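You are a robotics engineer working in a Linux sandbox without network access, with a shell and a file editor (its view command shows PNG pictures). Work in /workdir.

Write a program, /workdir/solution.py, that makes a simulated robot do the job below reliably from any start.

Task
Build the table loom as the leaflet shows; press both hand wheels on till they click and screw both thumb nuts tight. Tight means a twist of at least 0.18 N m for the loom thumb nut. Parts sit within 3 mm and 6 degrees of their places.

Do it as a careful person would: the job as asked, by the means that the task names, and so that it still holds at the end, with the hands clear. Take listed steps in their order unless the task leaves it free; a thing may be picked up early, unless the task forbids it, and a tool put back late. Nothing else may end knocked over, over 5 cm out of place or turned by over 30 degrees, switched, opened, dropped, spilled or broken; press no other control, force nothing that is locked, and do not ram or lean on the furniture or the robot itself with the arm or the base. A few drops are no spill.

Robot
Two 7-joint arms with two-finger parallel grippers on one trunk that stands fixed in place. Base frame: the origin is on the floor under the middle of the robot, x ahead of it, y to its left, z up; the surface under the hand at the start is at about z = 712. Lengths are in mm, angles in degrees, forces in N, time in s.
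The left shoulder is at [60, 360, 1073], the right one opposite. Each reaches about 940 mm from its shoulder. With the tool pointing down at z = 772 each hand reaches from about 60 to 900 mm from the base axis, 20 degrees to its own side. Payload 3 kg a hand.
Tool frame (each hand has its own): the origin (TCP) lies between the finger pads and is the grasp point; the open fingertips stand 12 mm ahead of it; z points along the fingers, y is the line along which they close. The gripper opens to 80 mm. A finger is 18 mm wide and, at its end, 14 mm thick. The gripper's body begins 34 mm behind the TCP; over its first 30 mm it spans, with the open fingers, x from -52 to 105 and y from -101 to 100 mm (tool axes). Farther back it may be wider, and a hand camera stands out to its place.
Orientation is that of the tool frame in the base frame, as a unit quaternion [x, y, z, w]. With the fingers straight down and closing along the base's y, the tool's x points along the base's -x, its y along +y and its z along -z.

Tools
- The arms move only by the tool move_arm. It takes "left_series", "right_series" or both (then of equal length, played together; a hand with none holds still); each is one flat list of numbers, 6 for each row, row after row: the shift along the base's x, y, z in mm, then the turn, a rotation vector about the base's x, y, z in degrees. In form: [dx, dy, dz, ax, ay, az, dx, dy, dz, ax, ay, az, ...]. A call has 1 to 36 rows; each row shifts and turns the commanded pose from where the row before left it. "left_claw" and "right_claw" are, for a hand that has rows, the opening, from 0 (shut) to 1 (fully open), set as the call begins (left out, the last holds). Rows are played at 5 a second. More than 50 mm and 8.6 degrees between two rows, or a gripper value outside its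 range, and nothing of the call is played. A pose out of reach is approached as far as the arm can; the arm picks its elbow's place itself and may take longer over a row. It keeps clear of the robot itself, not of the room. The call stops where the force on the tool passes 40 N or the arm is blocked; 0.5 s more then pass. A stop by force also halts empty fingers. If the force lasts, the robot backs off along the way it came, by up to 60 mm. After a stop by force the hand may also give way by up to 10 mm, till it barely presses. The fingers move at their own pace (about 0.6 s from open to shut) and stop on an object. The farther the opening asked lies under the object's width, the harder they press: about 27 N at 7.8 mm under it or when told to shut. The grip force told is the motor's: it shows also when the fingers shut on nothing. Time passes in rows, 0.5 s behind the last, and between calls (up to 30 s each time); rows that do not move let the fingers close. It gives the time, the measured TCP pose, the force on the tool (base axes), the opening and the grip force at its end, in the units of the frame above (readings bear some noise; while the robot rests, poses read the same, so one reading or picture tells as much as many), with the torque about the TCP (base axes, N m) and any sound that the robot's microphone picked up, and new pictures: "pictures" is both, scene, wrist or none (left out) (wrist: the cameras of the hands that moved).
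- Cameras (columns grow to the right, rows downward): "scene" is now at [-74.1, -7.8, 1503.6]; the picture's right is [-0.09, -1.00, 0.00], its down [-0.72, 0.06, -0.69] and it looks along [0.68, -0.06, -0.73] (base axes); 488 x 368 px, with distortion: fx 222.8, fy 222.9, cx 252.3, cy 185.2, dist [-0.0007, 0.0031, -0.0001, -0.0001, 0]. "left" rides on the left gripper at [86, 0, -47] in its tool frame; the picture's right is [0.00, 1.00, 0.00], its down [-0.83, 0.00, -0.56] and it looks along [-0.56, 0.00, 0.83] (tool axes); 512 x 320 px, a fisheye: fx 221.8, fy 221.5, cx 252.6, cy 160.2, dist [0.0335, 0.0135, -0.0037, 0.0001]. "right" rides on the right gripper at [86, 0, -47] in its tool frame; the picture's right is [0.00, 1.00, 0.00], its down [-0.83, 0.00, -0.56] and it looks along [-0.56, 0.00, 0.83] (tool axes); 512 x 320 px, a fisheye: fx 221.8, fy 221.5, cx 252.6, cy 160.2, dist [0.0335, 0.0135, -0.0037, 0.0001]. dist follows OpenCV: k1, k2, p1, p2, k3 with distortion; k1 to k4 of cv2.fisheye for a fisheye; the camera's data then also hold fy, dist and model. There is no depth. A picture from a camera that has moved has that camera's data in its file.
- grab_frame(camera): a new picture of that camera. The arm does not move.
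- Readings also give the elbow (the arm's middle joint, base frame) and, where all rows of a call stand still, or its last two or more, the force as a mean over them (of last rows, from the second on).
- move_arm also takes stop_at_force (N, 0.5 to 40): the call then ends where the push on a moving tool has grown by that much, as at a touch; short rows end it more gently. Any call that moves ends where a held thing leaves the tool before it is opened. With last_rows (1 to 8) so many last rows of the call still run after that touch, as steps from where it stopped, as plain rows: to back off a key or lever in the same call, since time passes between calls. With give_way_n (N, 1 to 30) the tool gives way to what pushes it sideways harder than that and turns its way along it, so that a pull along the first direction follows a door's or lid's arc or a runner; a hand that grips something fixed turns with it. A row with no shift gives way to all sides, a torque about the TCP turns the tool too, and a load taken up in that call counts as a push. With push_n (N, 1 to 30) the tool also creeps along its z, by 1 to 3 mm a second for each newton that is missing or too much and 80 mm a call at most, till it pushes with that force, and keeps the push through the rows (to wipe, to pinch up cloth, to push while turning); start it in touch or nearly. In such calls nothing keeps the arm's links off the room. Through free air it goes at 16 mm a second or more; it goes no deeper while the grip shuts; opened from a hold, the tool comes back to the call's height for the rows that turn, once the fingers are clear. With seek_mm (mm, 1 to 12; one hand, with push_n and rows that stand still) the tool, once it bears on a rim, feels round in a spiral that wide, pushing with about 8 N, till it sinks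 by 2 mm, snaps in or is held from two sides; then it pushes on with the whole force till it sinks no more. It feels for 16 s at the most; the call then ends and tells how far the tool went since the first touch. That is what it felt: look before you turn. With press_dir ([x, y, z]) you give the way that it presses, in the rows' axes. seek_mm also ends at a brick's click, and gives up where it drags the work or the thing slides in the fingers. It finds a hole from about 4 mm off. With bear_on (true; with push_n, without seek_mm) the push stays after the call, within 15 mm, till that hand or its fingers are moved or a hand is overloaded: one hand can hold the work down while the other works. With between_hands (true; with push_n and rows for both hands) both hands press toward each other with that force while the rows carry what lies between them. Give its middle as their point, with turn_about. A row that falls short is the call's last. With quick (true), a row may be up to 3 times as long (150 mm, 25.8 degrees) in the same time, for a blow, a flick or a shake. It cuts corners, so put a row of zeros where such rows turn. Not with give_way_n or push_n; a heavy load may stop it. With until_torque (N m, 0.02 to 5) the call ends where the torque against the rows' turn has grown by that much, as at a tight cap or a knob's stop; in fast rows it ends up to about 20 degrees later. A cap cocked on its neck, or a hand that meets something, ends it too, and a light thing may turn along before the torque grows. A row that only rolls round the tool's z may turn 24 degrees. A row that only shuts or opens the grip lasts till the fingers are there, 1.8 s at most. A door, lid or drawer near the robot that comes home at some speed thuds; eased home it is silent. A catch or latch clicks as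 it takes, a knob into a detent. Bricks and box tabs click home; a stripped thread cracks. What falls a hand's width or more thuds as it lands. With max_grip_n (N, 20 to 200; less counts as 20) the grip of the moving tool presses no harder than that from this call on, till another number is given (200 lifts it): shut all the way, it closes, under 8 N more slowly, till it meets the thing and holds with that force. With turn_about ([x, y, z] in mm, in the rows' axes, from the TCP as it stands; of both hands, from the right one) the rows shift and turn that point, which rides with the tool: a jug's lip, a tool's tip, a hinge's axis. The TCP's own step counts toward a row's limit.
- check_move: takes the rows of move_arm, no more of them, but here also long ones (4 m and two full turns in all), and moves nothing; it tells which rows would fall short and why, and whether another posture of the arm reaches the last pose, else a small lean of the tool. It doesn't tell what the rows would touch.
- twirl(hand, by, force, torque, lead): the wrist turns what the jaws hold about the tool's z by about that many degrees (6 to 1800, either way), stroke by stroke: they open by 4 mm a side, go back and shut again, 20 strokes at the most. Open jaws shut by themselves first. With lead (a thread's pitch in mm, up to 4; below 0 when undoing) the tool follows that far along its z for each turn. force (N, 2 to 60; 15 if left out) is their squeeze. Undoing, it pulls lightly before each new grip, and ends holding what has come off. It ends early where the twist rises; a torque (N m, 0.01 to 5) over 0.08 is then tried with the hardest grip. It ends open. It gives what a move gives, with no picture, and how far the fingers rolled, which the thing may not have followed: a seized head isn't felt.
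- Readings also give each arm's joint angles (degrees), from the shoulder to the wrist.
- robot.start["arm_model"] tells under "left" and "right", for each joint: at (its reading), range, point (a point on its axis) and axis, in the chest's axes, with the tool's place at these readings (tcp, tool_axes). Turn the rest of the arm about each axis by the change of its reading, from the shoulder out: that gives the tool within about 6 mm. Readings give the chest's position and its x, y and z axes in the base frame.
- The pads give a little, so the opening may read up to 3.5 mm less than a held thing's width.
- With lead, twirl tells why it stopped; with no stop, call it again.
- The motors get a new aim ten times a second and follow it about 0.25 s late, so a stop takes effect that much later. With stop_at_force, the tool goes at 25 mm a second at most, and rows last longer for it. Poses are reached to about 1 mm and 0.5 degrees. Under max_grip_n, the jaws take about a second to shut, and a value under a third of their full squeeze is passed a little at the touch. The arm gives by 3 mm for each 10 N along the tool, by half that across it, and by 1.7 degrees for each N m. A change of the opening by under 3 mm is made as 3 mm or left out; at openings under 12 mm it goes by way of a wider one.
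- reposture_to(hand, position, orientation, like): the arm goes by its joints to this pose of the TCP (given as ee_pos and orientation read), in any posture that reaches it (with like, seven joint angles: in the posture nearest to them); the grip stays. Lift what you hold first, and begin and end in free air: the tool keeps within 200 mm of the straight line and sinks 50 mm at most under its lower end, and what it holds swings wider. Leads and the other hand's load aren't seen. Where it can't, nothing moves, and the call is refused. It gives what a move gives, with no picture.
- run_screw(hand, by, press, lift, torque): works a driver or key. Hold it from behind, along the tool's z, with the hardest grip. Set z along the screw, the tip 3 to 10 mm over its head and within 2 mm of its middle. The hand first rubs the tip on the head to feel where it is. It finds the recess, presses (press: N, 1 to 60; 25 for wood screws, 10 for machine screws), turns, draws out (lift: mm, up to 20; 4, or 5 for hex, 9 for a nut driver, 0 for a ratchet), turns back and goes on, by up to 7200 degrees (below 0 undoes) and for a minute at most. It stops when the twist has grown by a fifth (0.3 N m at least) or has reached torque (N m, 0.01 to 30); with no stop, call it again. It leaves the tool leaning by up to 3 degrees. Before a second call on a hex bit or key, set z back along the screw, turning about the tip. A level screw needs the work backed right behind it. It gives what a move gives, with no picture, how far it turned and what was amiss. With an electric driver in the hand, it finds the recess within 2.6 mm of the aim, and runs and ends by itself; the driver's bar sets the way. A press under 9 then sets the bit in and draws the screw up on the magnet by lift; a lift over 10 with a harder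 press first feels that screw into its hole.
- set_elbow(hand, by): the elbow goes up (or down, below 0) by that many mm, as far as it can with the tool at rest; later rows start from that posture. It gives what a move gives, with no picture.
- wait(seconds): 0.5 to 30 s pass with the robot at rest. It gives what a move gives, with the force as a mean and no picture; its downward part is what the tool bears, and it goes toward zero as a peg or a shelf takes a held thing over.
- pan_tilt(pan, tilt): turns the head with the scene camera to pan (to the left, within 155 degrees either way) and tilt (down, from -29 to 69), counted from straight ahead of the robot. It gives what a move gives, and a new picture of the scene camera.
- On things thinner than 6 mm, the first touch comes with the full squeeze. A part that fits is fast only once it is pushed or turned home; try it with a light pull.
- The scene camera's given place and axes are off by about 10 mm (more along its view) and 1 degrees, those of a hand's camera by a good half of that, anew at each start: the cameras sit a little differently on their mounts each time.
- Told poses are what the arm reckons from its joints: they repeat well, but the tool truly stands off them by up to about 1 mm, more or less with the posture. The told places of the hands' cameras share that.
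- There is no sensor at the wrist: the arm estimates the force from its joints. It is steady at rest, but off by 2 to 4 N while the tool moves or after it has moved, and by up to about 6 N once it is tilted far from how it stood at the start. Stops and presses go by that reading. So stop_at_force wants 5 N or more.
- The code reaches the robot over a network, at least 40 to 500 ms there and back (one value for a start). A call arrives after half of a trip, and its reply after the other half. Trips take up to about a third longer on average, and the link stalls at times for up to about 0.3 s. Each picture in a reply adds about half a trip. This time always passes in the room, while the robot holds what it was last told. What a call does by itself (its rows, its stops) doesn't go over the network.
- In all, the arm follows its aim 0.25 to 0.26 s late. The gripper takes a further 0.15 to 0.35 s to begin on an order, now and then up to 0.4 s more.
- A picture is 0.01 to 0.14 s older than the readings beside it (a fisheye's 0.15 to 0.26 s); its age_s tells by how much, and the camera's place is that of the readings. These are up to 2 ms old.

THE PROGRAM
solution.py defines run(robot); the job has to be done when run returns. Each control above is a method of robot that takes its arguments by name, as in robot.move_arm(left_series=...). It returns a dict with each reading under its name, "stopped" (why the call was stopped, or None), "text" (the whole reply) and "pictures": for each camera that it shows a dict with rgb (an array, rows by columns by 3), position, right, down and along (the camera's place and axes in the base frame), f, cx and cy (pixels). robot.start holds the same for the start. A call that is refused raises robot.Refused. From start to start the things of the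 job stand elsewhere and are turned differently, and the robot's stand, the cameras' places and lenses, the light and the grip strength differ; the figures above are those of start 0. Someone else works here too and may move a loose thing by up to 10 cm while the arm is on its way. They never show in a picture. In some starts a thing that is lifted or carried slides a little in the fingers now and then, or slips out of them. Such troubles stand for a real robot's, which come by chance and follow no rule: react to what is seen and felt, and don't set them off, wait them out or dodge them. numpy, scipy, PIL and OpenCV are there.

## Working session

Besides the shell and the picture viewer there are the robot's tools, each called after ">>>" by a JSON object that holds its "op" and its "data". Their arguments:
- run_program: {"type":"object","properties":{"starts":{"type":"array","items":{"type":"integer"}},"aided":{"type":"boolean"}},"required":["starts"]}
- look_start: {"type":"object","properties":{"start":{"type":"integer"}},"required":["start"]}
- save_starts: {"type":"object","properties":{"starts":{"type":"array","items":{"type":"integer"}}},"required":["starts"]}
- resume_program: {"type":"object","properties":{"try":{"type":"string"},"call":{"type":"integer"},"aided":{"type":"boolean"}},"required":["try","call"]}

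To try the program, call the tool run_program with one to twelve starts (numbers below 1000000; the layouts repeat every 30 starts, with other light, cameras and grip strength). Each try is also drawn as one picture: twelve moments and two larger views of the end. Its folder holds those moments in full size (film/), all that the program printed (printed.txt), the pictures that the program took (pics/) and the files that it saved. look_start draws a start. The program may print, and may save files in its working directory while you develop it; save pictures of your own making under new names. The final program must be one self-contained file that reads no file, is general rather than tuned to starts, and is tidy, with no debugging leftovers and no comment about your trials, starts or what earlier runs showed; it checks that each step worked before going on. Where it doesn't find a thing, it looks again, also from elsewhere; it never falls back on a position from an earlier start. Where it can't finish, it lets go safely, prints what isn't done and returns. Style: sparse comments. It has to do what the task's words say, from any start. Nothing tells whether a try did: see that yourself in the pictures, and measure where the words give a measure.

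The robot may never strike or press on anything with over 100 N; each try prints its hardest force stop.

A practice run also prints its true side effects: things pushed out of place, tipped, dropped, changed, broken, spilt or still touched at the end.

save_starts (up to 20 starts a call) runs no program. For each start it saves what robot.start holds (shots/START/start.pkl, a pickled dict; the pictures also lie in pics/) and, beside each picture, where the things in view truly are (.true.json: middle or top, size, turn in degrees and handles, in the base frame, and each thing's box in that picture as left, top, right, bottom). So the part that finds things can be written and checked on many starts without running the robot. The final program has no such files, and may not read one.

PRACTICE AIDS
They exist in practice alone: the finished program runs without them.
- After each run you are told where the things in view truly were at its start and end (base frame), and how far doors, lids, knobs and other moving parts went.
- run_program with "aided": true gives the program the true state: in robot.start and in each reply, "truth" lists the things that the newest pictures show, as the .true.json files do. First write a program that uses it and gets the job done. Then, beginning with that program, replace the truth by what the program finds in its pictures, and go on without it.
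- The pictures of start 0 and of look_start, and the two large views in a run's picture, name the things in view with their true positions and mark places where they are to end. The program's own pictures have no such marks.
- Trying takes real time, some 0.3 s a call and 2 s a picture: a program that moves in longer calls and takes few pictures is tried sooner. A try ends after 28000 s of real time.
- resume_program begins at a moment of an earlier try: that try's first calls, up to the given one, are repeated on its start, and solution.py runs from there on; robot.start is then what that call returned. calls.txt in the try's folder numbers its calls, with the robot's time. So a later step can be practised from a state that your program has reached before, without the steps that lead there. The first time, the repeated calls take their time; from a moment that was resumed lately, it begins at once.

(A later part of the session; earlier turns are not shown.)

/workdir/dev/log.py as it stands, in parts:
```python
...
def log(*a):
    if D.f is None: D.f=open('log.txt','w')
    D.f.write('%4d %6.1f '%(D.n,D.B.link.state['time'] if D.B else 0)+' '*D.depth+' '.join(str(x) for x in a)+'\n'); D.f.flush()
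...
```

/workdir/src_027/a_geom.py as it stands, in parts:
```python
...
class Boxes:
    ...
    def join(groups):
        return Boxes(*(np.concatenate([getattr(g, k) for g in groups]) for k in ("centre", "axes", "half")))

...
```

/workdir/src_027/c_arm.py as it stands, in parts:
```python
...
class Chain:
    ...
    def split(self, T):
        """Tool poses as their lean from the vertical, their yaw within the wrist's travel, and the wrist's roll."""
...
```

>>> {"op": "run_program", "data": {"starts": [120,122,123,124,127,130,131,132,134,135,137,138], "aided": true}}

```text
start 120: the program ran to its end; ended at 1658 s after 818 calls; force stops 0; side effects: none; picture: runs/027_start120/film.png
truly, at the start (base frame, mm): loom side middle [665.0, 235.0, 784.0], turned 0.0 degrees; loom side middle [665.0, 175.0, 784.0], turned 0.0 degrees; loom beam middle [727.0, -285.0, 731.0], turned -90.0 degrees; loom rod middle [735.0, -405.0, 726.0], turned -90.0 degrees; blue heddle middle [740.0, 115.0, 757.0], turned -90.0 degrees; loom beam middle [727.0, -345.0, 731.0], turned -90.0 degrees; loom rod middle [735.0, -455.0, 726.0], turned -90.0 degrees; yellow heddle middle [740.0, 60.0, 757.0], turned -90.0 degrees; bearing key middle [640.0, 97.0, 731.0], turned 103.0 degrees; bearing key middle [533.0, 31.0, 731.0], turned -11.0 degrees; bearing key middle [599.0, -38.0, 731.0], turned 64.0 degrees; bearing key middle [852.0, 13.0, 725.0], turned 146.0 degrees; loom top bar middle [543.0, -80.0, 731.0], turned 0.0 degrees; loom shuttle middle [499.0, -250.0, 724.0], turned -40.0 degrees; loom hand wheel middle [580.0, -284.0, 738.0], turned -90.0 degrees; loom thumb nut middle [630.0, -456.0, 724.0], turned 71.0 degrees
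truly, at the end (base frame, mm): loom side middle [837.0, -110.0, 749.0], turned 90.0 degrees; loom side middle [657.0, -109.0, 788.0], turned -90.0 degrees; loom beam middle [709.0, -9.0, 757.0], turned -89.0 degrees; loom rod middle [732.0, -48.0, 746.0], turned -91.0 degrees; blue heddle middle [718.0, -91.0, 788.0], turned -88.0 degrees; loom beam middle [708.0, -211.0, 757.0], turned -91.0 degrees; loom rod middle [730.0, -184.0, 746.0], turned -105.0 degrees; yellow heddle middle [743.0, -112.0, 779.0], turned -91.0 degrees; bearing key middle [855.0, -216.0, 721.0], turned -79.0 degrees; bearing key middle [657.0, -209.0, 783.0], turned 90.0 degrees; bearing key middle [657.0, -9.0, 783.0], turned 90.0 degrees; bearing key middle [835.0, -14.0, 721.0], turned 77.0 degrees; loom top bar middle [714.0, -91.0, 835.0], turned -71.0 degrees; loom shuttle middle [497.0, -250.0, 724.0], turned -40.0 degrees; loom hand wheel middle [635.0, -9.0, 765.0], turned -92.0 degrees; loom thumb nut middle [773.0, -172.0, 749.0], turned 5.0 degrees
Setback: the bar does not go in.
Setback: the bar does not go in.
Setback: the bar does not go in.
Setback: the nut does not sit right.
Setback: the nut does not sit right.
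Setback: the nut does not sit right.
Setback: no way to take the nut.
Setback: no way to take the nut.
Setback: the nut does not sit right.
Setback: the nut does not sit right.
Setback: the nut does not sit right.
Setback: the nut does not sit right.
Setback: the nut does not sit right.
Setback: the nut does not sit right.
Not done: far nut, near nut, shuttle.

start 122: the program ran to its end; ended at 1415 s after 721 calls; force stops 0; side effects: none; picture: runs/027_start122/film.png
truly, at the start (base frame, mm): loom side middle [665.0, 235.0, 784.0], turned 0.0 degrees; loom side middle [665.0, 175.0, 784.0], turned 0.0 degrees; loom beam middle [727.0, -285.0, 731.0], turned -90.0 degrees; loom rod middle [735.0, -405.0, 726.0], turned -90.0 degrees; blue heddle middle [740.0, 115.0, 757.0], turned -90.0 degrees; loom beam middle [727.0, -345.0, 731.0], turned -90.0 degrees; loom rod middle [735.0, -455.0, 726.0], turned -90.0 degrees; yellow heddle middle [740.0, 60.0, 757.0], turned -90.0 degrees; bearing key middle [645.0, 108.0, 731.0], turned -70.0 degrees; bearing key middle [833.0, 42.0, 725.0], turned 0.0 degrees; bearing key middle [516.0, 120.0, 731.0], turned -105.0 degrees; bearing key middle [652.0, 299.0, 725.0], turned 153.0 degrees; loom top bar middle [543.0, -80.0, 731.0], turned 0.0 degrees; loom shuttle middle [513.0, -243.0, 726.0], turned -13.0 degrees; loom hand wheel middle [580.0, -284.0, 738.0], turned -90.0 degrees; loom thumb nut middle [512.0, -343.0, 724.0], turned 123.0 degrees
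truly, at the end (base frame, mm): loom side middle [777.0, -109.0, 789.0], turned 90.0 degrees; loom side middle [659.0, -109.0, 789.0], turned 90.0 degrees; loom beam middle [711.0, -9.0, 762.0], turned -90.0 degrees; loom rod middle [718.0, -48.0, 774.0], turned 90.0 degrees; blue heddle middle [718.0, -93.0, 792.0], turned -90.0 degrees; loom beam middle [710.0, -209.0, 762.0], turned -90.0 degrees; loom rod middle [718.0, -171.0, 774.0], turned -90.0 degrees; yellow heddle middle [718.0, -125.0, 792.0], turned -90.0 degrees; bearing key middle [777.0, -209.0, 783.0], turned 90.0 degrees; bearing key middle [659.0, -9.0, 783.0], turned -90.0 degrees; bearing key middle [659.0, -209.0, 783.0], turned -90.0 degrees; bearing key middle [777.0, -10.0, 783.0], turned -90.0 degrees; loom top bar middle [718.0, -109.0, 839.0], turned 90.0 degrees; loom shuttle middle [717.0, -109.0, 847.0], turned 90.0 degrees; loom hand wheel middle [637.0, -9.0, 762.0], turned -90.0 degrees; loom thumb nut middle [777.0, -109.0, 850.0], turned -164.0 degrees
Setback: no way to take the side.
The loom is built.

start 123: the program ran to its end; ended at 1960 s after 1063 calls; force stops 5, the hardest at 40 N; side effects: none; picture: runs/027_start123/film.png
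truly, at the start (base frame, mm): loom side middle [665.0, 235.0, 784.0], turned 0.0 degrees; loom side middle [665.0, 175.0, 784.0], turned 0.0 degrees; loom beam middle [727.0, -285.0, 731.0], turned -90.0 degrees; loom rod middle [735.0, -405.0, 726.0], turned -90.0 degrees; blue heddle middle [740.0, 115.0, 757.0], turned -90.0 degrees; loom beam middle [727.0, -345.0, 731.0], turned -90.0 degrees; loom rod middle [735.0, -455.0, 726.0], turned -90.0 degrees; yellow heddle middle [740.0, 60.0, 757.0], turned -90.0 degrees; bearing key middle [615.0, 80.0, 731.0], turned 178.0 degrees; bearing key middle [611.0, -155.0, 731.0], turned -127.0 degrees; bearing key middle [511.0, 208.0, 731.0], turned -76.0 degrees; bearing key middle [589.0, 40.0, 731.0], turned 167.0 degrees; loom top bar middle [543.0, -80.0, 731.0], turned 0.0 degrees; loom shuttle middle [827.0, -182.0, 724.0], turned 178.0 degrees; loom hand wheel middle [580.0, -284.0, 738.0], turned -90.0 degrees; loom thumb nut middle [621.0, -477.0, 724.0], turned 38.0 degrees
truly, at the end (base frame, mm): loom side middle [785.0, -100.0, 789.0], turned 90.0 degrees; loom side middle [665.0, -110.0, 799.0], turned 91.0 degrees; loom beam middle [715.0, -6.0, 768.0], turned -86.0 degrees; loom rod middle [724.0, -43.0, 779.0], turned 94.0 degrees; blue heddle middle [724.0, -89.0, 797.0], turned -85.0 degrees; loom beam middle [716.0, -206.0, 768.0], turned -86.0 degrees; loom rod middle [724.0, -167.0, 779.0], turned -85.0 degrees; yellow heddle middle [725.0, -121.0, 797.0], turned -85.0 degrees; bearing key middle [842.0, 104.0, 721.0], turned 168.0 degrees; bearing key middle [844.0, -191.0, 721.0], turned -89.0 degrees; bearing key middle [595.0, 3.0, 731.0], turned -145.0 degrees; bearing key middle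 [692.0, -235.0, 731.0], turned -12.0 degrees; loom top bar middle [730.0, -106.0, 844.0], turned 94.0 degrees; loom shuttle middle [550.0, -391.0, 726.0], turned -30.0 degrees; loom hand wheel middle [573.0, 28.0, 737.0], turned -125.0 degrees; loom thumb nut middle [670.0, -110.0, 860.0], turned 149.0 degrees
Setback: no way to take the side.
Setback: the nut does not sit right.
Setback: the nut does not sit right.
Setback: the nut does not sit right.
Setback: the nut does not sit right.
Setback: the nut does not sit right.
Setback: the nut does not sit right.
Setback: the nut does not sit right.
Setback: the nut does not sit right.
Setback: the nut does not sit right.
Setback: the nut does not sit right.
Setback: the nut does not sit right.
Not done: near nut, shuttle.

start 124: the program ran to its end; ended at 1729 s after 886 calls; force stops 0; side effects: none; picture: runs/027_start124/film.png
truly, at the start (base frame, mm): loom side middle [665.0, 135.0, 784.0], turned 0.0 degrees; loom side middle [665.0, 75.0, 784.0], turned 0.0 degrees; loom beam middle [727.0, -384.0, 731.0], turned -90.0 degrees; loom rod middle [735.0, -504.0, 726.0], turned -90.0 degrees; blue heddle middle [740.0, 15.0, 757.0], turned -90.0 degrees; loom beam middle [727.0, -444.0, 731.0], turned -90.0 degrees; loom rod middle [735.0, -554.0, 726.0], turned -90.0 degrees; yellow heddle middle [740.0, -40.0, 757.0], turned -90.0 degrees; bearing key middle [585.0, -76.0, 731.0], turned 11.0 degrees; bearing key middle [496.0, 48.0, 725.0], turned 82.0 degrees; bearing key middle [513.0, -62.0, 731.0], turned -116.0 degrees; bearing key middle [828.0, -134.0, 725.0], turned -92.0 degrees; loom top bar middle [543.0, -180.0, 731.0], turned 0.0 degrees; loom shuttle middle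 [546.0, -548.0, 726.0], turned 56.0 degrees; loom hand wheel middle [580.0, -384.0, 738.0], turned -90.0 degrees; loom thumb nut middle [834.0, -571.0, 718.0], turned 144.0 degrees
truly, at the end (base frame, mm): 
Setback: the key does not sit right.
Setback: lost the key.
Setback: lost the key.
Setback: lost the key.
Setback: lost the key.
Setback: lost the key.
Setback: a key can't be found.
Setback: a key can't be found.
Setback: a key can't be found.
Setback: a key can't be found.
Setback: a key can't be found.
Not done: near left key, shuttle.

start 127: the program ran to its end; ended at 1900 s after 962 calls; force stops 0; side effects: none; picture: runs/027_start127/film.png
truly, at the start (base frame, mm): loom side middle [665.0, 235.0, 784.0], turned 0.0 degrees; loom side middle [665.0, 175.0, 784.0], turned 0.0 degrees; loom beam middle [727.0, -285.0, 731.0], turned -90.0 degrees; loom rod middle [735.0, -405.0, 726.0], turned -90.0 degrees; blue heddle middle [740.0, 115.0, 757.0], turned -90.0 degrees; loom beam middle [727.0, -345.0, 731.0], turned -90.0 degrees; loom rod middle [735.0, -455.0, 726.0], turned -90.0 degrees; yellow heddle middle [740.0, 60.0, 757.0], turned -90.0 degrees; bearing key middle [539.0, 81.0, 731.0], turned 37.0 degrees; bearing key middle [852.0, -131.0, 721.0], turned -84.0 degrees; bearing key middle [603.0, -41.0, 731.0], turned -47.0 degrees; bearing key middle [605.0, -140.0, 731.0], turned -24.0 degrees; loom top bar middle [543.0, -80.0, 731.0], turned 0.0 degrees; loom shuttle middle [562.0, -404.0, 726.0], turned -89.0 degrees; loom hand wheel middle [580.0, -284.0, 738.0], turned -90.0 degrees; loom thumb nut middle [499.0, -473.0, 719.0], turned -21.0 degrees
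truly, at the end (base frame, mm): loom side middle [777.0, -109.0, 788.0], turned 90.0 degrees; loom side middle [657.0, -110.0, 788.0], turned -90.0 degrees; loom beam middle [710.0, -9.0, 762.0], turned -90.0 degrees; loom rod middle [718.0, -48.0, 774.0], turned -90.0 degrees; blue heddle middle [717.0, -94.0, 791.0], turned -90.0 degrees; loom beam middle [710.0, -209.0, 762.0], turned -90.0 degrees; loom rod middle [718.0, -172.0, 774.0], turned -90.0 degrees; yellow heddle middle [717.0, -126.0, 791.0], turned -90.0 degrees; bearing key middle [657.0, -210.0, 783.0], turned 90.0 degrees; bearing key middle [837.0, -39.0, 724.0], turned -32.0 degrees; bearing key middle [777.0, -209.0, 783.0], turned 90.0 degrees; bearing key middle [658.0, -10.0, 783.0], turned 90.0 degrees; loom top bar middle [717.0, -110.0, 839.0], turned -90.0 degrees; loom shuttle middle [563.0, -404.0, 726.0], turned -89.0 degrees; loom hand wheel middle [637.0, -10.0, 762.0], turned -90.0 degrees; loom thumb nut middle [657.0, -110.0, 850.0], turned 4.0 degrees
Setback: lost the key.
Setback: lost the key.
Setback: lost the key.
Setback: the rod has nearly slipped out.
Setback: lost the rod.
Setback: the yellow heddle does not go in.
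Setback: the key does not sit right.
Setback: lost the key.
Setback: no way to take the key.
Setback: no way to take the key.
Setback: no way to take the key.
Setback: no way to take the key.
Setback: no way to take the key.
Setback: no way to take the key.
Setback: no way to take the key.
Setback: no way to take the key.
Setback: no way to take the key.
Not done: far left key, shuttle.

start 130: the program ran to its end; ended at 1850 s after 926 calls; force stops 0; side effects: loom key3 on the floor; picture: runs/027_start130/film.png
truly, at the start (base frame, mm): loom side middle [665.0, 235.0, 784.0], turned 0.0 degrees; loom side middle [665.0, 175.0, 784.0], turned 0.0 degrees; loom beam middle [727.0, -285.0, 731.0], turned -90.0 degrees; loom rod middle [735.0, -405.0, 726.0], turned -90.0 degrees; blue heddle middle [740.0, 115.0, 757.0], turned -90.0 degrees; loom beam middle [727.0, -345.0, 731.0], turned -90.0 degrees; loom rod middle [735.0, -455.0, 726.0], turned -90.0 degrees; yellow heddle middle [740.0, 60.0, 757.0], turned -90.0 degrees; bearing key middle [610.0, -33.0, 731.0], turned -52.0 degrees; bearing key middle [566.0, 62.0, 731.0], turned 93.0 degrees; bearing key middle [520.0, 146.0, 731.0], turned 6.0 degrees; bearing key middle [597.0, -151.0, 731.0], turned -71.0 degrees; loom top bar middle [543.0, -80.0, 731.0], turned 0.0 degrees; loom shuttle middle [514.0, -203.0, 726.0], turned 97.0 degrees; loom hand wheel middle [580.0, -284.0, 738.0], turned -90.0 degrees; loom thumb nut middle [614.0, -394.0, 724.0], turned 19.0 degrees
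truly, at the end (base frame, mm): loom side middle [773.0, -109.0, 788.0], turned 90.0 degrees; loom side middle [652.0, -109.0, 788.0], turned -90.0 degrees; loom beam middle [706.0, -9.0, 762.0], turned -90.0 degrees; loom rod middle [712.0, -47.0, 774.0], turned -90.0 degrees; blue heddle middle [712.0, -92.0, 791.0], turned -90.0 degrees; loom beam middle [703.0, -209.0, 762.0], turned -90.0 degrees; loom rod middle [712.0, -171.0, 774.0], turned -90.0 degrees; yellow heddle middle [713.0, -124.0, 791.0], turned -90.0 degrees; bearing key middle [773.0, -9.0, 783.0], turned 90.0 degrees; bearing key middle [652.0, -208.0, 783.0], turned 90.0 degrees; bearing key middle [653.0, -9.0, 783.0], turned -90.0 degrees; loom top bar middle [713.0, -109.0, 839.0], turned -90.0 degrees; loom shuttle middle [513.0, -200.0, 726.0], turned 97.0 degrees; loom hand wheel middle [632.0, -9.0, 762.0], turned -90.0 degrees; loom thumb nut middle [773.0, -109.0, 850.0], turned -72.0 degrees; loom hand wheel middle [629.0, -209.0, 762.0], turned -90.0 degrees
Setback: lost the key.
Setback: lost the key.
Setback: the key does not sit right.
Setback: the key does not sit right.
Setback: the key does not sit right.
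Setback: lost the key.
Setback: lost the key.
Setback: lost the key.
Setback: lost the key.
Setback: lost the key.
Setback: a key can't be found.
Not done: far right key, shuttle.

start 131: the program ran to its end; ended at 1699 s after 747 calls; force stops 0; side effects: none; picture: runs/027_start131/film.png
truly, at the start (base frame, mm): loom side middle [665.0, 235.0, 784.0], turned 0.0 degrees; loom side middle [665.0, 175.0, 784.0], turned 0.0 degrees; loom beam middle [727.0, -285.0, 731.0], turned -90.0 degrees; loom rod middle [735.0, -405.0, 726.0], turned -90.0 degrees; blue heddle middle [740.0, 115.0, 757.0], turned -90.0 degrees; loom beam middle [727.0, -345.0, 731.0], turned -90.0 degrees; loom rod middle [735.0, -455.0, 726.0], turned -90.0 degrees; yellow heddle middle [740.0, 60.0, 757.0], turned -90.0 degrees; bearing key middle [834.0, -22.0, 725.0], turned 1.0 degrees; bearing key middle [576.0, 114.0, 727.0], turned 109.0 degrees; bearing key middle [637.0, 133.0, 731.0], turned -139.0 degrees; bearing key middle [603.0, 20.0, 731.0], turned 105.0 degrees; loom top bar middle [543.0, -80.0, 731.0], turned 0.0 degrees; loom shuttle middle [534.0, -224.0, 726.0], turned -174.0 degrees; loom hand wheel middle [580.0, -284.0, 738.0], turned -90.0 degrees; loom thumb nut middle [515.0, -326.0, 724.0], turned 148.0 degrees
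truly, at the end (base frame, mm): loom side middle [777.0, -109.0, 788.0], turned 90.0 degrees; loom side middle [657.0, -109.0, 788.0], turned 90.0 degrees; loom beam middle [710.0, -9.0, 762.0], turned -90.0 degrees; loom rod middle [718.0, -47.0, 774.0], turned 90.0 degrees; blue heddle middle [718.0, -93.0, 791.0], turned -90.0 degrees; loom beam middle [709.0, -208.0, 762.0], turned -90.0 degrees; loom rod middle [716.0, -170.0, 774.0], turned -90.0 degrees; yellow heddle middle [718.0, -124.0, 791.0], turned -90.0 degrees; bearing key middle [777.0, -9.0, 783.0], turned 90.0 degrees; bearing key middle [656.0, -209.0, 783.0], turned -90.0 degrees; bearing key middle [657.0, -9.0, 783.0], turned 90.0 degrees; bearing key middle [776.0, -208.0, 783.0], turned -90.0 degrees; loom top bar middle [717.0, -108.0, 839.0], turned 91.0 degrees; loom shuttle middle [717.0, -108.0, 847.0], turned -90.0 degrees; loom hand wheel middle [637.0, -8.0, 762.0], turned -90.0 degrees; loom thumb nut middle [777.0, -109.0, 850.0], turned -127.0 degrees
Setback: lost the key.
Setback: lost the key.
Setback: the blue heddle does not go in.
The loom is built.

start 132: the program ran to its end; ended at 1578 s after 770 calls; force stops 0; side effects: none; picture: runs/027_start132/film.png
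truly, at the start (base frame, mm): loom side middle [665.0, 235.0, 784.0], turned 0.0 degrees; loom side middle [665.0, 175.0, 784.0], turned 0.0 degrees; loom beam middle [727.0, -285.0, 731.0], turned -90.0 degrees; loom rod middle [735.0, -405.0, 726.0], turned -90.0 degrees; blue heddle middle [740.0, 115.0, 757.0], turned -90.0 degrees; loom beam middle [727.0, -345.0, 731.0], turned -90.0 degrees; loom rod middle [735.0, -455.0, 726.0], turned -90.0 degrees; yellow heddle middle [740.0, 60.0, 757.0], turned -90.0 degrees; bearing key middle [607.0, 281.0, 725.0], turned 8.0 degrees; bearing key middle [515.0, 141.0, 731.0], turned -144.0 degrees; bearing key middle [604.0, -16.0, 731.0], turned -106.0 degrees; bearing key middle [599.0, 27.0, 731.0], turned 119.0 degrees; loom top bar middle [543.0, -80.0, 731.0], turned 0.0 degrees; loom shuttle middle [519.0, -347.0, 726.0], turned -16.0 degrees; loom hand wheel middle [580.0, -284.0, 738.0], turned -90.0 degrees; loom thumb nut middle [580.0, -228.0, 724.0], turned 131.0 degrees
truly, at the end (base frame, mm): loom side middle [778.0, -109.0, 788.0], turned 90.0 degrees; loom side middle [658.0, -109.0, 788.0], turned 90.0 degrees; loom beam middle [711.0, -9.0, 762.0], turned -90.0 degrees; loom rod middle [718.0, -47.0, 774.0], turned 90.0 degrees; blue heddle middle [718.0, -93.0, 791.0], turned -90.0 degrees; loom beam middle [710.0, -208.0, 762.0], turned -90.0 degrees; loom rod middle [718.0, -170.0, 774.0], turned -90.0 degrees; yellow heddle middle [718.0, -124.0, 791.0], turned -90.0 degrees; bearing key middle [657.0, -9.0, 783.0], turned -90.0 degrees; bearing key middle [658.0, -209.0, 783.0], turned 90.0 degrees; bearing key middle [778.0, -9.0, 783.0], turned 90.0 degrees; bearing key middle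 [777.0, -209.0, 783.0], turned -90.0 degrees; loom top bar middle [717.0, -109.0, 839.0], turned 90.0 degrees; loom shuttle middle [718.0, -109.0, 847.0], turned 90.0 degrees; loom hand wheel middle [637.0, -8.0, 762.0], turned -90.0 degrees; loom thumb nut middle [778.0, -109.0, 850.0], turned 115.0 degrees
Setback: lost the key.
Setback: lost the beam.
The loom is built.

start 134: the program ran to its end; ended at 1728 s after 997 calls; force stops 1, the hardest at 40 N; side effects: none; picture: runs/027_start134/film.png
truly, at the start (base frame, mm): loom side middle [665.0, 235.0, 784.0], turned 0.0 degrees; loom side middle [665.0, 175.0, 784.0], turned 0.0 degrees; loom beam middle [727.0, -284.0, 731.0], turned -90.0 degrees; loom rod middle [735.0, -404.0, 726.0], turned -90.0 degrees; blue heddle middle [740.0, 115.0, 757.0], turned -90.0 degrees; loom beam middle [727.0, -344.0, 731.0], turned -90.0 degrees; loom rod middle [735.0, -454.0, 726.0], turned -90.0 degrees; yellow heddle middle [740.0, 60.0, 757.0], turned -90.0 degrees; bearing key middle [569.0, 57.0, 731.0], turned -156.0 degrees; bearing key middle [498.0, 57.0, 725.0], turned -28.0 degrees; bearing key middle [593.0, 285.0, 725.0], turned 88.0 degrees; bearing key middle [495.0, 129.0, 725.0], turned -84.0 degrees; loom top bar middle [543.0, -80.0, 731.0], turned 0.0 degrees; loom shuttle middle [599.0, -167.0, 726.0], turned -170.0 degrees; loom hand wheel middle [580.0, -284.0, 738.0], turned -90.0 degrees; loom thumb nut middle [516.0, -321.0, 724.0], turned -90.0 degrees
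truly, at the end (base frame, mm): loom side middle [776.0, -109.0, 788.0], turned 90.0 degrees; loom side middle [657.0, -109.0, 788.0], turned 90.0 degrees; loom beam middle [709.0, -9.0, 762.0], turned -90.0 degrees; loom rod middle [716.0, -48.0, 774.0], turned 90.0 degrees; blue heddle middle [717.0, -94.0, 791.0], turned -90.0 degrees; loom beam middle [709.0, -209.0, 762.0], turned -90.0 degrees; loom rod middle [718.0, -171.0, 774.0], turned -90.0 degrees; yellow heddle middle [718.0, -126.0, 791.0], turned -90.0 degrees; bearing key middle [777.0, -9.0, 783.0], turned -90.0 degrees; bearing key middle [776.0, -209.0, 783.0], turned -90.0 degrees; bearing key middle [657.0, -9.0, 783.0], turned 90.0 degrees; bearing key middle [657.0, -209.0, 783.0], turned -90.0 degrees; loom top bar middle [716.0, -110.0, 839.0], turned 90.0 degrees; loom shuttle middle [717.0, -109.0, 847.0], turned -90.0 degrees; loom hand wheel middle [635.0, -209.0, 762.0], turned -90.0 degrees; loom thumb nut middle [776.0, -109.0, 850.0], turned 68.0 degrees
truly, parts that move: middle desk unit top drawer slides from 0 (shut) to 313 (open) mm: 0 at the start, 0 to 0 on the way, 0 at the end; middle desk unit second drawer slides from 0 (shut) to 313 (open) mm: 0 at the start, 0 to 0 on the way, 0 at the end; middle desk unit third drawer slides from 0 (shut) to 313 (open) mm: 0 at the start, 0 to 0 on the way, 0 at the end
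Setback: no way to take the side.
Setback: lost the beam.
Setback: lost the wheel.
Setback: lost the wheel.
Setback: the wheel is not as last seen.
Setback: the key does not sit right.
Setback: lost the key.
Setback: lost the key.
Setback: no grip on the key.
The loom is built.

start 135: the program ran to its end; ended at 1729 s after 835 calls; force stops 0; side effects: none; picture: runs/027_start135/film.png
truly, at the start (base frame, mm): loom side middle [665.0, 235.0, 784.0], turned 0.0 degrees; loom side middle [665.0, 175.0, 784.0], turned 0.0 degrees; loom beam middle [727.0, -284.0, 731.0], turned -90.0 degrees; loom rod middle [735.0, -404.0, 726.0], turned -90.0 degrees; blue heddle middle [740.0, 115.0, 757.0], turned -90.0 degrees; loom beam middle [727.0, -344.0, 731.0], turned -90.0 degrees; loom rod middle [735.0, -454.0, 726.0], turned -90.0 degrees; yellow heddle middle [740.0, 60.0, 757.0], turned -90.0 degrees; bearing key middle [612.0, 287.0, 725.0], turned -90.0 degrees; bearing key middle [603.0, -45.0, 731.0], turned -60.0 degrees; bearing key middle [502.0, 121.0, 725.0], turned -78.0 degrees; bearing key middle [563.0, 90.0, 731.0], turned -105.0 degrees; loom top bar middle [543.0, -80.0, 731.0], turned 0.0 degrees; loom shuttle middle [511.0, -228.0, 726.0], turned -112.0 degrees; loom hand wheel middle [580.0, -284.0, 738.0], turned -90.0 degrees; loom thumb nut middle [573.0, -473.0, 724.0], turned -100.0 degrees
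truly, at the end (base frame, mm): loom side middle [777.0, -110.0, 788.0], turned 90.0 degrees; loom side middle [658.0, -111.0, 788.0], turned -90.0 degrees; loom beam middle [710.0, -10.0, 762.0], turned -90.0 degrees; loom rod middle [718.0, -49.0, 774.0], turned -90.0 degrees; blue heddle middle [718.0, -95.0, 791.0], turned -90.0 degrees; loom beam middle [710.0, -210.0, 762.0], turned -90.0 degrees; loom rod middle [717.0, -173.0, 774.0], turned -90.0 degrees; yellow heddle middle [718.0, -127.0, 791.0], turned -90.0 degrees; bearing key middle [657.0, -11.0, 783.0], turned 90.0 degrees; bearing key middle [676.0, -28.0, 781.0], turned -90.0 degrees; bearing key middle [658.0, -211.0, 783.0], turned -90.0 degrees; bearing key middle [777.0, -211.0, 783.0], turned 90.0 degrees; loom top bar middle [718.0, -110.0, 839.0], turned -90.0 degrees; loom shuttle middle [512.0, -228.0, 726.0], turned -112.0 degrees; loom hand wheel middle [636.0, -10.0, 762.0], turned -90.0 degrees; loom thumb nut middle [658.0, -111.0, 850.0], turned -158.0 degrees
Setback: the key does not sit right.
Setback: the key does not sit right.
Setback: lost the key.
Setback: lost the key.
Setback: lost the key.
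Setback: a key can't be found.
Setback: the key is not as last seen.
Setback: lost the key.
Setback: a key can't be found.
Not done: far left key, shuttle.

start 137: the program ran to its end; ended at 1235 s after 678 calls; force stops 0; side effects: none; picture: runs/027_start137/film.png
truly, at the start (base frame, mm): loom side middle [665.0, 235.0, 784.0], turned 0.0 degrees; loom side middle [665.0, 175.0, 784.0], turned 0.0 degrees; loom beam middle [727.0, -285.0, 731.0], turned -90.0 degrees; loom rod middle [735.0, -405.0, 726.0], turned -90.0 degrees; blue heddle middle [740.0, 115.0, 757.0], turned -90.0 degrees; loom beam middle [727.0, -345.0, 731.0], turned -90.0 degrees; loom rod middle [735.0, -455.0, 726.0], turned -90.0 degrees; yellow heddle middle [740.0, 60.0, 757.0], turned -90.0 degrees; bearing key middle [704.0, 284.0, 725.0], turned -134.0 degrees; bearing key middle [501.0, 175.0, 725.0], turned 29.0 degrees; bearing key middle [593.0, 30.0, 731.0], turned -10.0 degrees; bearing key middle [514.0, 133.0, 731.0], turned -101.0 degrees; loom top bar middle [543.0, -80.0, 731.0], turned 0.0 degrees; loom shuttle middle [511.0, -313.0, 726.0], turned 93.0 degrees; loom hand wheel middle [580.0, -284.0, 738.0], turned -90.0 degrees; loom thumb nut middle [582.0, -225.0, 724.0], turned -32.0 degrees
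truly, at the end (base frame, mm): loom side middle [777.0, -108.0, 788.0], turned 90.0 degrees; loom side middle [658.0, -107.0, 788.0], turned 90.0 degrees; loom beam middle [711.0, -7.0, 762.0], turned -91.0 degrees; loom rod middle [717.0, -45.0, 774.0], turned 89.0 degrees; blue heddle middle [718.0, -91.0, 791.0], turned -90.0 degrees; loom beam middle [711.0, -207.0, 762.0], turned -90.0 degrees; loom rod middle [717.0, -169.0, 774.0], turned -90.0 degrees; yellow heddle middle [718.0, -123.0, 791.0], turned -90.0 degrees; bearing key middle [777.0, -207.0, 783.0], turned -90.0 degrees; bearing key middle [659.0, -7.0, 783.0], turned 90.0 degrees; bearing key middle [778.0, -8.0, 783.0], turned 90.0 degrees; bearing key middle [658.0, -207.0, 783.0], turned -90.0 degrees; loom top bar middle [717.0, -107.0, 839.0], turned 90.0 degrees; loom shuttle middle [716.0, -107.0, 847.0], turned -90.0 degrees; loom hand wheel middle [637.0, -6.0, 762.0], turned -91.0 degrees; loom thumb nut middle [777.0, -108.0, 850.0], turned -54.0 degrees
Setback: lost the key.
The loom is built.

start 138: the program ran to its end; ended at 1496 s after 709 calls; force stops 0; side effects: none; picture: runs/027_start138/film.png
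truly, at the start (base frame, mm): loom side middle [665.0, 235.0, 784.0], turned 0.0 degrees; loom side middle [665.0, 175.0, 784.0], turned 0.0 degrees; loom beam middle [727.0, -285.0, 731.0], turned -90.0 degrees; loom rod middle [735.0, -405.0, 726.0], turned -90.0 degrees; blue heddle middle [740.0, 115.0, 757.0], turned -90.0 degrees; loom beam middle [727.0, -345.0, 731.0], turned -90.0 degrees; loom rod middle [735.0, -455.0, 726.0], turned -90.0 degrees; yellow heddle middle [740.0, 60.0, 757.0], turned -90.0 degrees; bearing key middle [578.0, 120.0, 731.0], turned -90.0 degrees; bearing key middle [635.0, 51.0, 731.0], turned 149.0 degrees; bearing key middle [512.0, 56.0, 731.0], turned 127.0 degrees; bearing key middle [550.0, 55.0, 732.0], turned -90.0 degrees; loom top bar middle [543.0, -80.0, 731.0], turned 0.0 degrees; loom shuttle middle [539.0, -210.0, 726.0], turned 130.0 degrees; loom hand wheel middle [580.0, -284.0, 738.0], turned -90.0 degrees; loom thumb nut middle [612.0, -495.0, 722.0], turned -75.0 degrees
truly, at the end (base frame, mm): loom side middle [777.0, -111.0, 788.0], turned -90.0 degrees; loom side middle [657.0, -110.0, 788.0], turned -90.0 degrees; loom beam middle [711.0, -11.0, 762.0], turned -90.0 degrees; loom rod middle [718.0, -49.0, 774.0], turned -90.0 degrees; blue heddle middle [717.0, -95.0, 791.0], turned -90.0 degrees; loom beam middle [710.0, -210.0, 762.0], turned -90.0 degrees; loom rod middle [718.0, -173.0, 774.0], turned -90.0 degrees; yellow heddle middle [718.0, -127.0, 791.0], turned -90.0 degrees; bearing key middle [658.0, -10.0, 783.0], turned -90.0 degrees; bearing key middle [777.0, -11.0, 783.0], turned 90.0 degrees; bearing key middle [656.0, -210.0, 783.0], turned 90.0 degrees; bearing key middle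 [776.0, -211.0, 783.0], turned -90.0 degrees; loom top bar middle [718.0, -111.0, 839.0], turned -90.0 degrees; loom shuttle middle [719.0, -111.0, 847.0], turned 90.0 degrees; loom hand wheel middle [637.0, -10.0, 762.0], turned -90.0 degrees; loom thumb nut middle [657.0, -110.0, 850.0], turned 78.0 degrees
The loom is built.
```

```bash
cd /workdir && for s in 120 122 123 124 127 130 131 132 134 135 137 138; do echo "== $s"; grep -E 'watch|turned|tighten' runs/027_start$s/log.txt | sed 's/^ *\([0-9]*\) *[0-9.]* */\1 /' | cut -c1-170 | head -9; done
```

```text
== 120
739 tighten far nut
745 watch stroke w 24.2 F [0.9 0.5 -0.9] heddle[27, -12, 47] t9 bar[-1, 6, 104] t10
746 watch claw w 34.0 F [0.9 0.5 -1.7] heddle[2, 18, 55] t4 rod[15, -71, 13] t97 heddle[27, -3, 46] t21 bar[-2, 18, 102] t8
747 watch move w 34.0 F [-0.4 0.7 -0.5] beam[-8, -102, 24] t84 rod[14, -75, 13] t97
755 turned 165
755 tighten far nut
758 watch move w 38.2 F [0.0 1.0 0.2] side[121, -1, 16] t78 side[-59, 0, 55] t0 beam[-7, 100, 24] t84 rod[16, 61, 13] t97 heddle[2, 18, 55] t4 beam[-8, -102, 24] t84 rod[
766 watch claw w 79.4 F [-0.7 0.3 -0.7] side[121, 2, 16] t78 side[-59, 3, 55] t0 beam[-7, 103, 24] t84 rod[16, 64, 13] t97 heddle[2, 21, 55] t4 beam[-8, -99, 24] t84 rod[
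767 turned 165
== 122
472 tighten far nut
473 watch claw w 38.5 F [-1.2 0.4 -0.3] heddle[0, -16, 58] t0
475 watch move w 38.5 F [0.0 1.5 0.2] heddle[0, 16, 57] t0 heddle[0, -16, 57] t0
476 watch move w 38.5 F [0.2 0.3 0.9] heddle[0, 16, 57] t0 heddle[0, -16, 57] t0
477 watch claw w 23.8 F [0.4 0.3 0.9] heddle[0, 16, 57] t0 heddle[0, -16, 57] t0
478 watch stroke w 23.8 F [-1.0 0.9 0.6] heddle[0, 16, 58] t0 heddle[0, -16, 58] t0
479 watch claw w 33.9 F [-1.0 0.5 0.5] heddle[0, 16, 57] t0 heddle[0, -16, 57] t0
480 watch move w 33.9 F [-1.0 1.2 0.7] heddle[0, 16, 57] t0 heddle[0, -16, 57] t0
481 watch claw w 25.2 F [-1.2 0.9 0.5] heddle[0, 16, 57] t0 heddle[0, -16, 57] t0
== 123
498 tighten far nut
499 watch claw w 37.6 F [-0.5 0.3 1.2] heddle[0, -16, 58] t0
501 watch move w 37.6 F [0.9 0.5 -0.1] heddle[1, 16, 58] t0 heddle[0, -16, 58] t0
502 watch move w 37.6 F [1.6 -0.3 0.6] heddle[1, 16, 58] t0 heddle[0, -16, 58] t0
503 watch claw w 23.8 F [1.6 -0.2 0.6] heddle[1, 16, 58] t0 heddle[0, -16, 58] t0
504 watch stroke w 23.8 F [-1.1 0.6 0.0] heddle[1, 15, 58] t0 heddle[0, -16, 58] t0
505 watch claw w 33.8 F [0.4 0.8 0.0] heddle[1, 16, 58] t0 heddle[0, -16, 58] t0
506 watch move w 33.8 F [1.8 -0.5 -1.0] heddle[1, 16, 58] t0 heddle[0, -16, 58] t0
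507 watch claw w 25.2 F [1.0 -1.4 -1.2] heddle[1, 16, 59] t0 heddle[0, -16, 59] t0
== 124
440 tighten far nut
441 watch claw w 37.7 F [-0.8 -1.2 0.1] heddle[-1, -15, 58] t0
443 watch move w 37.7 F [-0.3 0.0 1.2] heddle[-1, 17, 58] t0 heddle[-1, -15, 58] t0
444 watch move w 37.7 F [-1.3 -0.5 1.5] heddle[-1, 17, 58] t0 heddle[-1, -15, 58] t0
445 watch claw w 25.5 F [-1.3 -1.0 2.8] heddle[-1, 17, 58] t0 heddle[-1, -15, 58] t0
446 watch stroke w 25.5 F [-2.0 0.9 1.5] heddle[-1, 17, 59] t0 heddle[-1, -16, 59] t0
447 watch claw w 34.5 F [-2.0 -0.2 1.5] heddle[-1, 17, 58] t0 heddle[-1, -16, 58] t0
448 watch move w 34.5 F [-0.7 -0.3 0.9] heddle[-1, 17, 58] t0 heddle[-1, -16, 58] t0
449 watch claw w 24.5 F [-0.2 -1.3 0.6] heddle[-1, 17, 58] t0 heddle[-1, -16, 58] t0
== 127
661 tighten far nut
662 watch claw w 37.8 F [-1.0 0.1 0.5] heddle[-1, -16, 58] t0
664 watch move w 37.8 F [-1.8 -0.5 1.2] heddle[-1, 15, 58] t0 heddle[0, -17, 58] t0
665 watch move w 37.8 F [-0.5 0.0 -0.5] heddle[-1, 15, 58] t0 heddle[0, -17, 58] t0
666 watch claw w 24.5 F [-1.3 0.4 -0.7] heddle[-1, 15, 58] t0 heddle[0, -17, 58] t0
667 watch stroke w 23.8 F [-1.0 -0.1 0.6] heddle[-1, 15, 58] t0 heddle[0, -17, 58] t0
668 watch claw w 33.6 F [-0.8 0.1 0.5] heddle[-1, 15, 58] t0 heddle[0, -17, 58] t0
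669 watch move w 33.6 F [-2.8 -1.5 0.3] heddle[-1, 15, 58] t0 heddle[0, -17, 58] t0
670 watch claw w 25.3 F [-2.1 -2.0 -1.8] heddle[-1, 15, 58] t0 heddle[0, -17, 58] t0
== 130
514 tighten far nut
515 watch claw w 38.2 F [-0.9 -1.2 2.7] heddle[1, -15, 58] t0
517 watch move w 38.2 F [0.4 -1.8 4.1] heddle[1, 15, 58] t0 heddle[1, -16, 58] t0
518 watch move w 38.2 F [-0.4 0.1 2.9] heddle[1, 15, 58] t0 heddle[1, -16, 58] t0
519 watch claw w 23.8 F [-1.3 -1.0 2.8] heddle[1, 15, 58] t0 heddle[1, -16, 58] t0
520 watch stroke w 23.8 F [1.0 -1.1 2.8] heddle[1, 16, 59] t0 heddle[1, -16, 59] t0
521 watch claw w 33.8 F [-0.7 -0.1 1.6] heddle[1, 16, 58] t0 heddle[1, -16, 58] t0
522 watch move w 33.8 F [-1.3 0.6 4.2] heddle[1, 16, 58] t0 heddle[1, -16, 58] t0
523 watch claw w 25.2 F [0.7 1.4 4.0] heddle[1, 15, 58] t0 heddle[1, -16, 58] t0
== 131
536 tighten far nut
537 watch claw w 37.6 F [0.5 -1.7 1.4] heddle[1, -17, 58] t0
539 watch move w 37.6 F [0.2 -0.1 0.9] heddle[0, 15, 58] t0 heddle[0, -17, 58] t0
540 watch move w 37.6 F [-1.0 -0.4 1.6] heddle[0, 15, 58] t0 heddle[0, -17, 58] t0
541 watch claw w 25.1 F [-1.1 -3.8 2.5] heddle[0, 15, 59] t0 heddle[0, -17, 59] t0
542 watch stroke w 23.8 F [-0.6 -1.3 0.2] side[59, 0, 56] t1 rod[0, 61, 41] t90 heddle[-1, 15, 59] t0 rod[0, -62, 41] t90 heddle[-1, -17, 59] t0 key[59, 100, 50] t1 key[5
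543 watch claw w 33.8 F [0.2 -0.7 1.3] heddle[0, 15, 58] t0 heddle[0, -17, 58] t0
544 watch move w 33.8 F [0.4 0.3 0.0] heddle[0, 15, 58] t0 heddle[0, -17, 58] t0
545 watch claw w 25.1 F [-0.6 -3.3 0.7] side[61, 0, 56] t1 heddle[0, 15, 59] t0 heddle[0, -17, 59] t0 key[61, -100, 50] t1 bar[1, 0, 106] t0
== 132
465 tighten far nut
466 watch claw w 37.5 F [0.0 1.2 0.5] heddle[0, -17, 57] t0
468 watch move w 37.5 F [1.1 -0.7 1.8] heddle[-1, 15, 57] t0 heddle[0, -17, 57] t0
469 watch move w 37.5 F [-1.5 0.9 0.3] heddle[-1, 15, 57] t0 heddle[0, -17, 57] t0
470 watch claw w 23.8 F [-1.4 0.5 0.2] heddle[-1, 15, 58] t0 heddle[0, -17, 58] t0
471 watch stroke w 23.8 F [1.1 -2.6 1.0] heddle[-1, 15, 58] t0 heddle[-1, -17, 58] t0 key[58, -101, 49] t0
472 watch claw w 33.8 F [-0.3 -0.2 0.7] heddle[-1, 15, 57] t0 heddle[-1, -17, 57] t0
473 watch move w 33.8 F [1.1 1.3 -0.2] heddle[-1, 15, 57] t0 heddle[-1, -17, 57] t0
474 watch claw w 24.8 F [1.0 -1.4 2.1] heddle[-1, 15, 58] t0 heddle[-1, -17, 58] t0 key[61, -101, 49] t1
== 134
571 tighten far nut
572 watch claw w 37.5 F [-0.3 0.0 0.7] heddle[0, -16, 57] t0
574 watch move w 37.5 F [-0.7 0.3 0.7] heddle[-1, 17, 57] t0 heddle[0, -15, 57] t0
575 watch move w 37.5 F [-0.1 -0.5 0.5] heddle[-1, 17, 57] t0 heddle[0, -15, 57] t0
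576 watch claw w 24.5 F [-0.3 -0.5 0.5] heddle[-1, 17, 57] t0 heddle[0, -15, 57] t0
577 watch stroke w 23.8 F [-0.2 0.9 1.5] heddle[-1, 16, 58] t0 heddle[0, -16, 58] t0 key[61, 99, 49] t1
578 watch claw w 33.8 F [-0.2 0.3 1.4] heddle[-1, 16, 57] t0 heddle[0, -16, 57] t0
579 watch move w 33.8 F [-0.9 0.2 0.0] heddle[-1, 16, 57] t0 heddle[0, -16, 57] t0
580 watch claw w 25.0 F [-0.5 1.1 0.0] heddle[-1, 17, 58] t0 heddle[0, -16, 58] t0
== 135
430 tighten far nut
431 watch claw w 37.7 F [1.3 0.3 -1.3] heddle[-1, -15, 57] t0
433 watch move w 37.7 F [1.2 0.5 -0.1] heddle[-2, 17, 57] t0 heddle[-1, -15, 57] t0
434 watch move w 37.7 F [1.4 2.5 -0.9] heddle[-2, 17, 57] t0 heddle[-1, -15, 57] t0
435 watch claw w 24.8 F [1.4 3.7 -1.3] heddle[-2, 17, 58] t0 heddle[-1, -15, 58] t0
436 watch stroke w 23.7 F [0.0 1.9 -0.7] heddle[-1, 17, 57] t0 heddle[-1, -15, 57] t0
437 watch claw w 33.7 F [0.2 1.7 -0.7] heddle[-1, 17, 57] t0 heddle[-1, -15, 57] t0
438 watch move w 33.7 F [2.2 -0.1 0.5] heddle[-1, 17, 57] t0 heddle[-1, -15, 57] t0
439 watch claw w 25.2 F [1.5 -0.2 0.4] heddle[-1, 17, 58] t0 heddle[-1, -15, 58] t0
== 137
444 tighten far nut
445 watch claw w 38.0 F [0.3 0.6 0.2] heddle[-1, -16, 57] t0
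447 watch move w 38.0 F [-1.0 1.6 -0.6] heddle[0, 15, 57] t0 heddle[0, -17, 57] t0
448 watch move w 38.0 F [-1.8 2.1 -1.0] heddle[0, 15, 57] t0 heddle[0, -17, 57] t0
449 watch claw w 25.5 F [-1.7 -1.3 -0.8] heddle[0, 15, 58] t0 heddle[0, -17, 58] t0 key[60, -101, 49] t1 bar[1, 0, 105] t0 wheel[-82, 99, 28] t90
450 watch stroke w 25.5 F [-0.2 -4.1 -1.0] heddle[0, 15, 58] t0 heddle[0, -17, 58] t0 bar[-1, 0, 105] t0
451 watch claw w 34.5 F [-0.6 -0.1 -1.2] heddle[0, 15, 57] t0 heddle[0, -17, 57] t0
452 watch move w 34.5 F [1.7 0.8 -0.3] heddle[0, 15, 57] t0 heddle[0, -17, 57] t0
453 watch claw w 25.0 F [0.7 -0.5 0.6] heddle[0, 15, 58] t0 heddle[0, -17, 58] t0
== 138
442 tighten far nut
443 watch claw w 38.2 F [-1.6 1.0 -0.2] heddle[0, -16, 58] t0
445 watch move w 38.2 F [-1.8 -0.1 -1.3] heddle[-1, 16, 58] t0 heddle[0, -16, 58] t0
446 watch move w 38.2 F [-2.3 0.6 0.3] heddle[-1, 16, 58] t0 heddle[0, -16, 58] t0
447 watch claw w 23.7 F [-2.3 0.9 0.4] heddle[-1, 16, 58] t0 heddle[0, -16, 58] t0
448 watch stroke w 23.7 F [-2.3 0.5 -0.9] side[59, 1, 57] t0 heddle[-2, 16, 59] t1 heddle[-1, -16, 59] t1
449 watch claw w 33.8 F [-1.5 0.1 -0.3] side[59, 0, 55] t0 heddle[-1, 16, 58] t0 heddle[0, -16, 58] t0
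450 watch move w 33.8 F [-2.8 1.1 0.3] heddle[-1, 16, 58] t0 heddle[0, -16, 58] t0
451 watch claw w 25.2 F [-2.8 1.2 0.0] heddle[-1, 16, 58] t0 heddle[0, -16, 58] t0
```

```bash
cd /workdir && cat > dev/t31.py <<'E'
import re,sys,glob
for d in sorted(glob.glob('/workdir/runs/%s*'%sys.argv[1])):
    print('==',d[-8:]); c=0; t0=0
    for l in open(d+'/log.txt'):
        w=l.split()
        if len(w)<3: continue
        if w[2]=='tighten': t0=int(w[0]); print(w[0],*w[2:5],end='; ')
        if w[2]=='turned': print(w[0],*w[2:5])
        if w[2]=='twist' and '->' in l: print(w[0],'twist',w[4],end='; ')
        if w[2]=='watch':
            big=[]
            for m in re.finditer(r'(\w+)\[(-?\d+), (-?\d+), (-?\d+)\] t(\d+)',l):
                k,x,y,z,t=m.group(1),*map(int,m.groups()[1:])
                if k=='key' and (abs(z-50)>2 or t>5) or k=='side' and (z>58 or t>2): big.append(m.group(0).replace(' ',''))
            if big and c<int(sys.argv[2]): c+=1; print('\n   ',w[0],' '.join(w[3:10]),*big[:4],end=' ')
E
python3 dev/t31.py 027 7 | cut -c1-220 | grep -v '^$' | awk '/== start120|== start123/{n=0;lim=1} /== start1(22|24|27|3)/{lim=0} {n++; if(!lim||n<14) print}'
```

```text
== start120
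739 tighten far nut; 755 turned 165
755 tighten far nut; 
    758 move w 38.2 F [0.0 1.0 0.2] side[121,-1,16]t78 key[139,-107,-12]t90 key[119,95,-12]t90 
    766 claw w 79.4 F [-0.7 0.3 -0.7] side[121,2,16]t78 key[139,-104,-12]t90 key[119,98,-12]t90 767 turned 165
767 tighten far nut; 
    770 move w 38.0 F [-0.6 1.2 -1.1] side[121,-1,16]t78 key[139,-107,-12]t90 key[119,95,-12]t90 779 turned 165
779 tighten far nut; 791 turned 165
791 tighten far nut; 
    794 move w 38.0 F [-1.3 0.9 -1.0] side[121,-1,16]t78 key[139,-107,-12]t90 key[119,95,-12]t90 804 turned 165
804 tighten far nut; 816 turned 165
== start122
472 tighten far nut; 543 twist True; 546 turned 2310
566 tighten near nut; 640 twist False; 661 twist False; 673 twist True; 693 turned 2475
== start123
498 tighten far nut; 567 twist True; 570 turned 2310
593 tighten near nut; 
    655 move w 23.8 F [0.2 1.7 1.9] key[-67,106,45]t85 
    659 move w 24.0 F [-0.4 -1.6 1.3] key[-67,106,46]t89 
    662 move w 24.8 F [-4.7 -5.6 1.5] key[-69,107,47]t93 
    666 move w 25.4 F [-5.7 -5.4 3.6] key[-69,107,49]t94 
    669 claw w 33.8 F [-0.3 1.7 -1.1] key[-70,107,47]t96 670 twist False; 
    671 claw w 25.8 F [-1.4 -0.6 2.3] key[-70,107,47]t100 
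    676 move w 23.6 F [-0.4 -5.5 1.7] key[-72,108,47]t104 707 twist False; 728 twist False; 737 turned 2640
737 tighten near nut; 754 turned 2640
754 tighten near nut; 771 turned 2640
771 tighten near nut; 787 turned 2640
== start124
440 tighten far nut; 517 twist True; 520 turned 2310
544 tighten near nut; 617 twist False; 629 twist True; 651 turned 2310
== start127
661 tighten far nut; 
    719 stroke w 23.8 F [-1.6 1.1 0.6] key[66,86,46]t47 
    720 claw w 33.6 F [-1.7 -0.2 0.6] key[67,83,47]t46 
    721 move w 33.6 F [-1.8 -0.3 1.3] key[120,69,-9]t89 
    730 claw w 34.4 F [-3.6 -1.7 1.8] key[120,70,-9]t84 731 twist False; 748 twist True; 751 turned 2475
771 tighten near nut; 844 twist False; 863 twist True; 
    886 claw w 80.0 F [-3.7 -2.3 -0.6] key[120,69,-9]t84 887 turned 2310
== start130
514 tighten far nut; 588 twist False; 
    590 stroke w 24.1 F [6.6 5.9 3.2] key[55,-87,47]t39 
    591 claw w 33.8 F [-0.6 0.8 2.9] key[-110,-66,-6]t90 key[-64,-100,51]t25 
    592 move w 33.8 F [-2.1 0.0 3.8] key[-110,-66,-6]t90 key[-64,-100,51]t25 
    593 claw w 24.5 F [2.7 0.8 7.2] key[-110,-66,-6]t90 key[-64,-100,51]t25 key[-28,426,46]t12 
    594 move w 24.1 F [-1.2 0.1 7.0] key[-110,-66,-6]t90 key[-64,-100,51]t25 key[-519,1072,-602]t150 
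    595 move w 23.8 F [-1.7 1.0 8.1] key[-110,-66,-6]t90 key[-64,-100,51]t25 key[-527,1362,-724]t90 
    596 move w 23.4 F [-0.8 0.0 6.4] key[-110,-66,-6]t90 key[-64,-100,51]t25 key[-527,1362,-724]t90 603 twist True; 606 turned 2310
625 tighten near nut; 700 twist True; 742 turned 2310
== start131
536 tighten far nut; 610 twist True; 613 turned 2310
637 tighten near nut; 703 twist True; 719 turned 2310
== start132
465 tighten far nut; 498 twist False; 559 twist False; 580 twist False; 601 twist False; 613 twist True; 616 turned 2640
638 tighten near nut; 711 twist False; 727 twist True; 743 turned 2310
== start134
571 tighten far nut; 
    632 claw w 24.5 F [-1.8 -0.6 0.6] key[60,113,45]t22 
    633 move w 23.5 F [-1.1 0.5 0.7] key[38,175,1]t69 
    634 move w 23.5 F [-0.5 1.1 1.3] key[38,180,-1]t90 640 twist True; 643 turned 2310
665 tighten near nut; 738 twist True; 762 turned 2310
== start135
430 tighten far nut; 
    495 move w 24.1 F [1.8 0.9 -0.9] key[65,-94,46]t63 
    496 move w 23.7 F [1.0 0.6 -0.8] key[65,-93,47]t68 
    497 move w 23.3 F [0.9 1.0 -1.6] key[-44,83,47]t144 key[64,-94,48]t72 
    498 move w 23.3 F [1.7 0.1 -2.6] key[-44,83,47]t144 
    499 move w 23.3 F [-0.4 0.9 -1.3] key[-44,83,47]t144 key[64,-93,48]t78 
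    500 move w 23.3 F [0.9 1.1 -0.6] key[-44,83,47]t144 
    501 claw w 34.4 F [0.9 2.2 -1.2] key[-44,83,47]t144 502 twist True; 505 turned 2310
525 tighten near nut; 594 twist True; 628 turned 2310
== start137
444 tighten far nut; 524 twist True; 527 turned 2310
550 tighten near nut; 635 twist True; 651 turned 2145
== start138
442 tighten far nut; 512 twist True; 515 turned 2310
539 tighten near nut; 628 twist False; 638 twist False; 653 twist False; 665 twist True; 681 turned 2805
```

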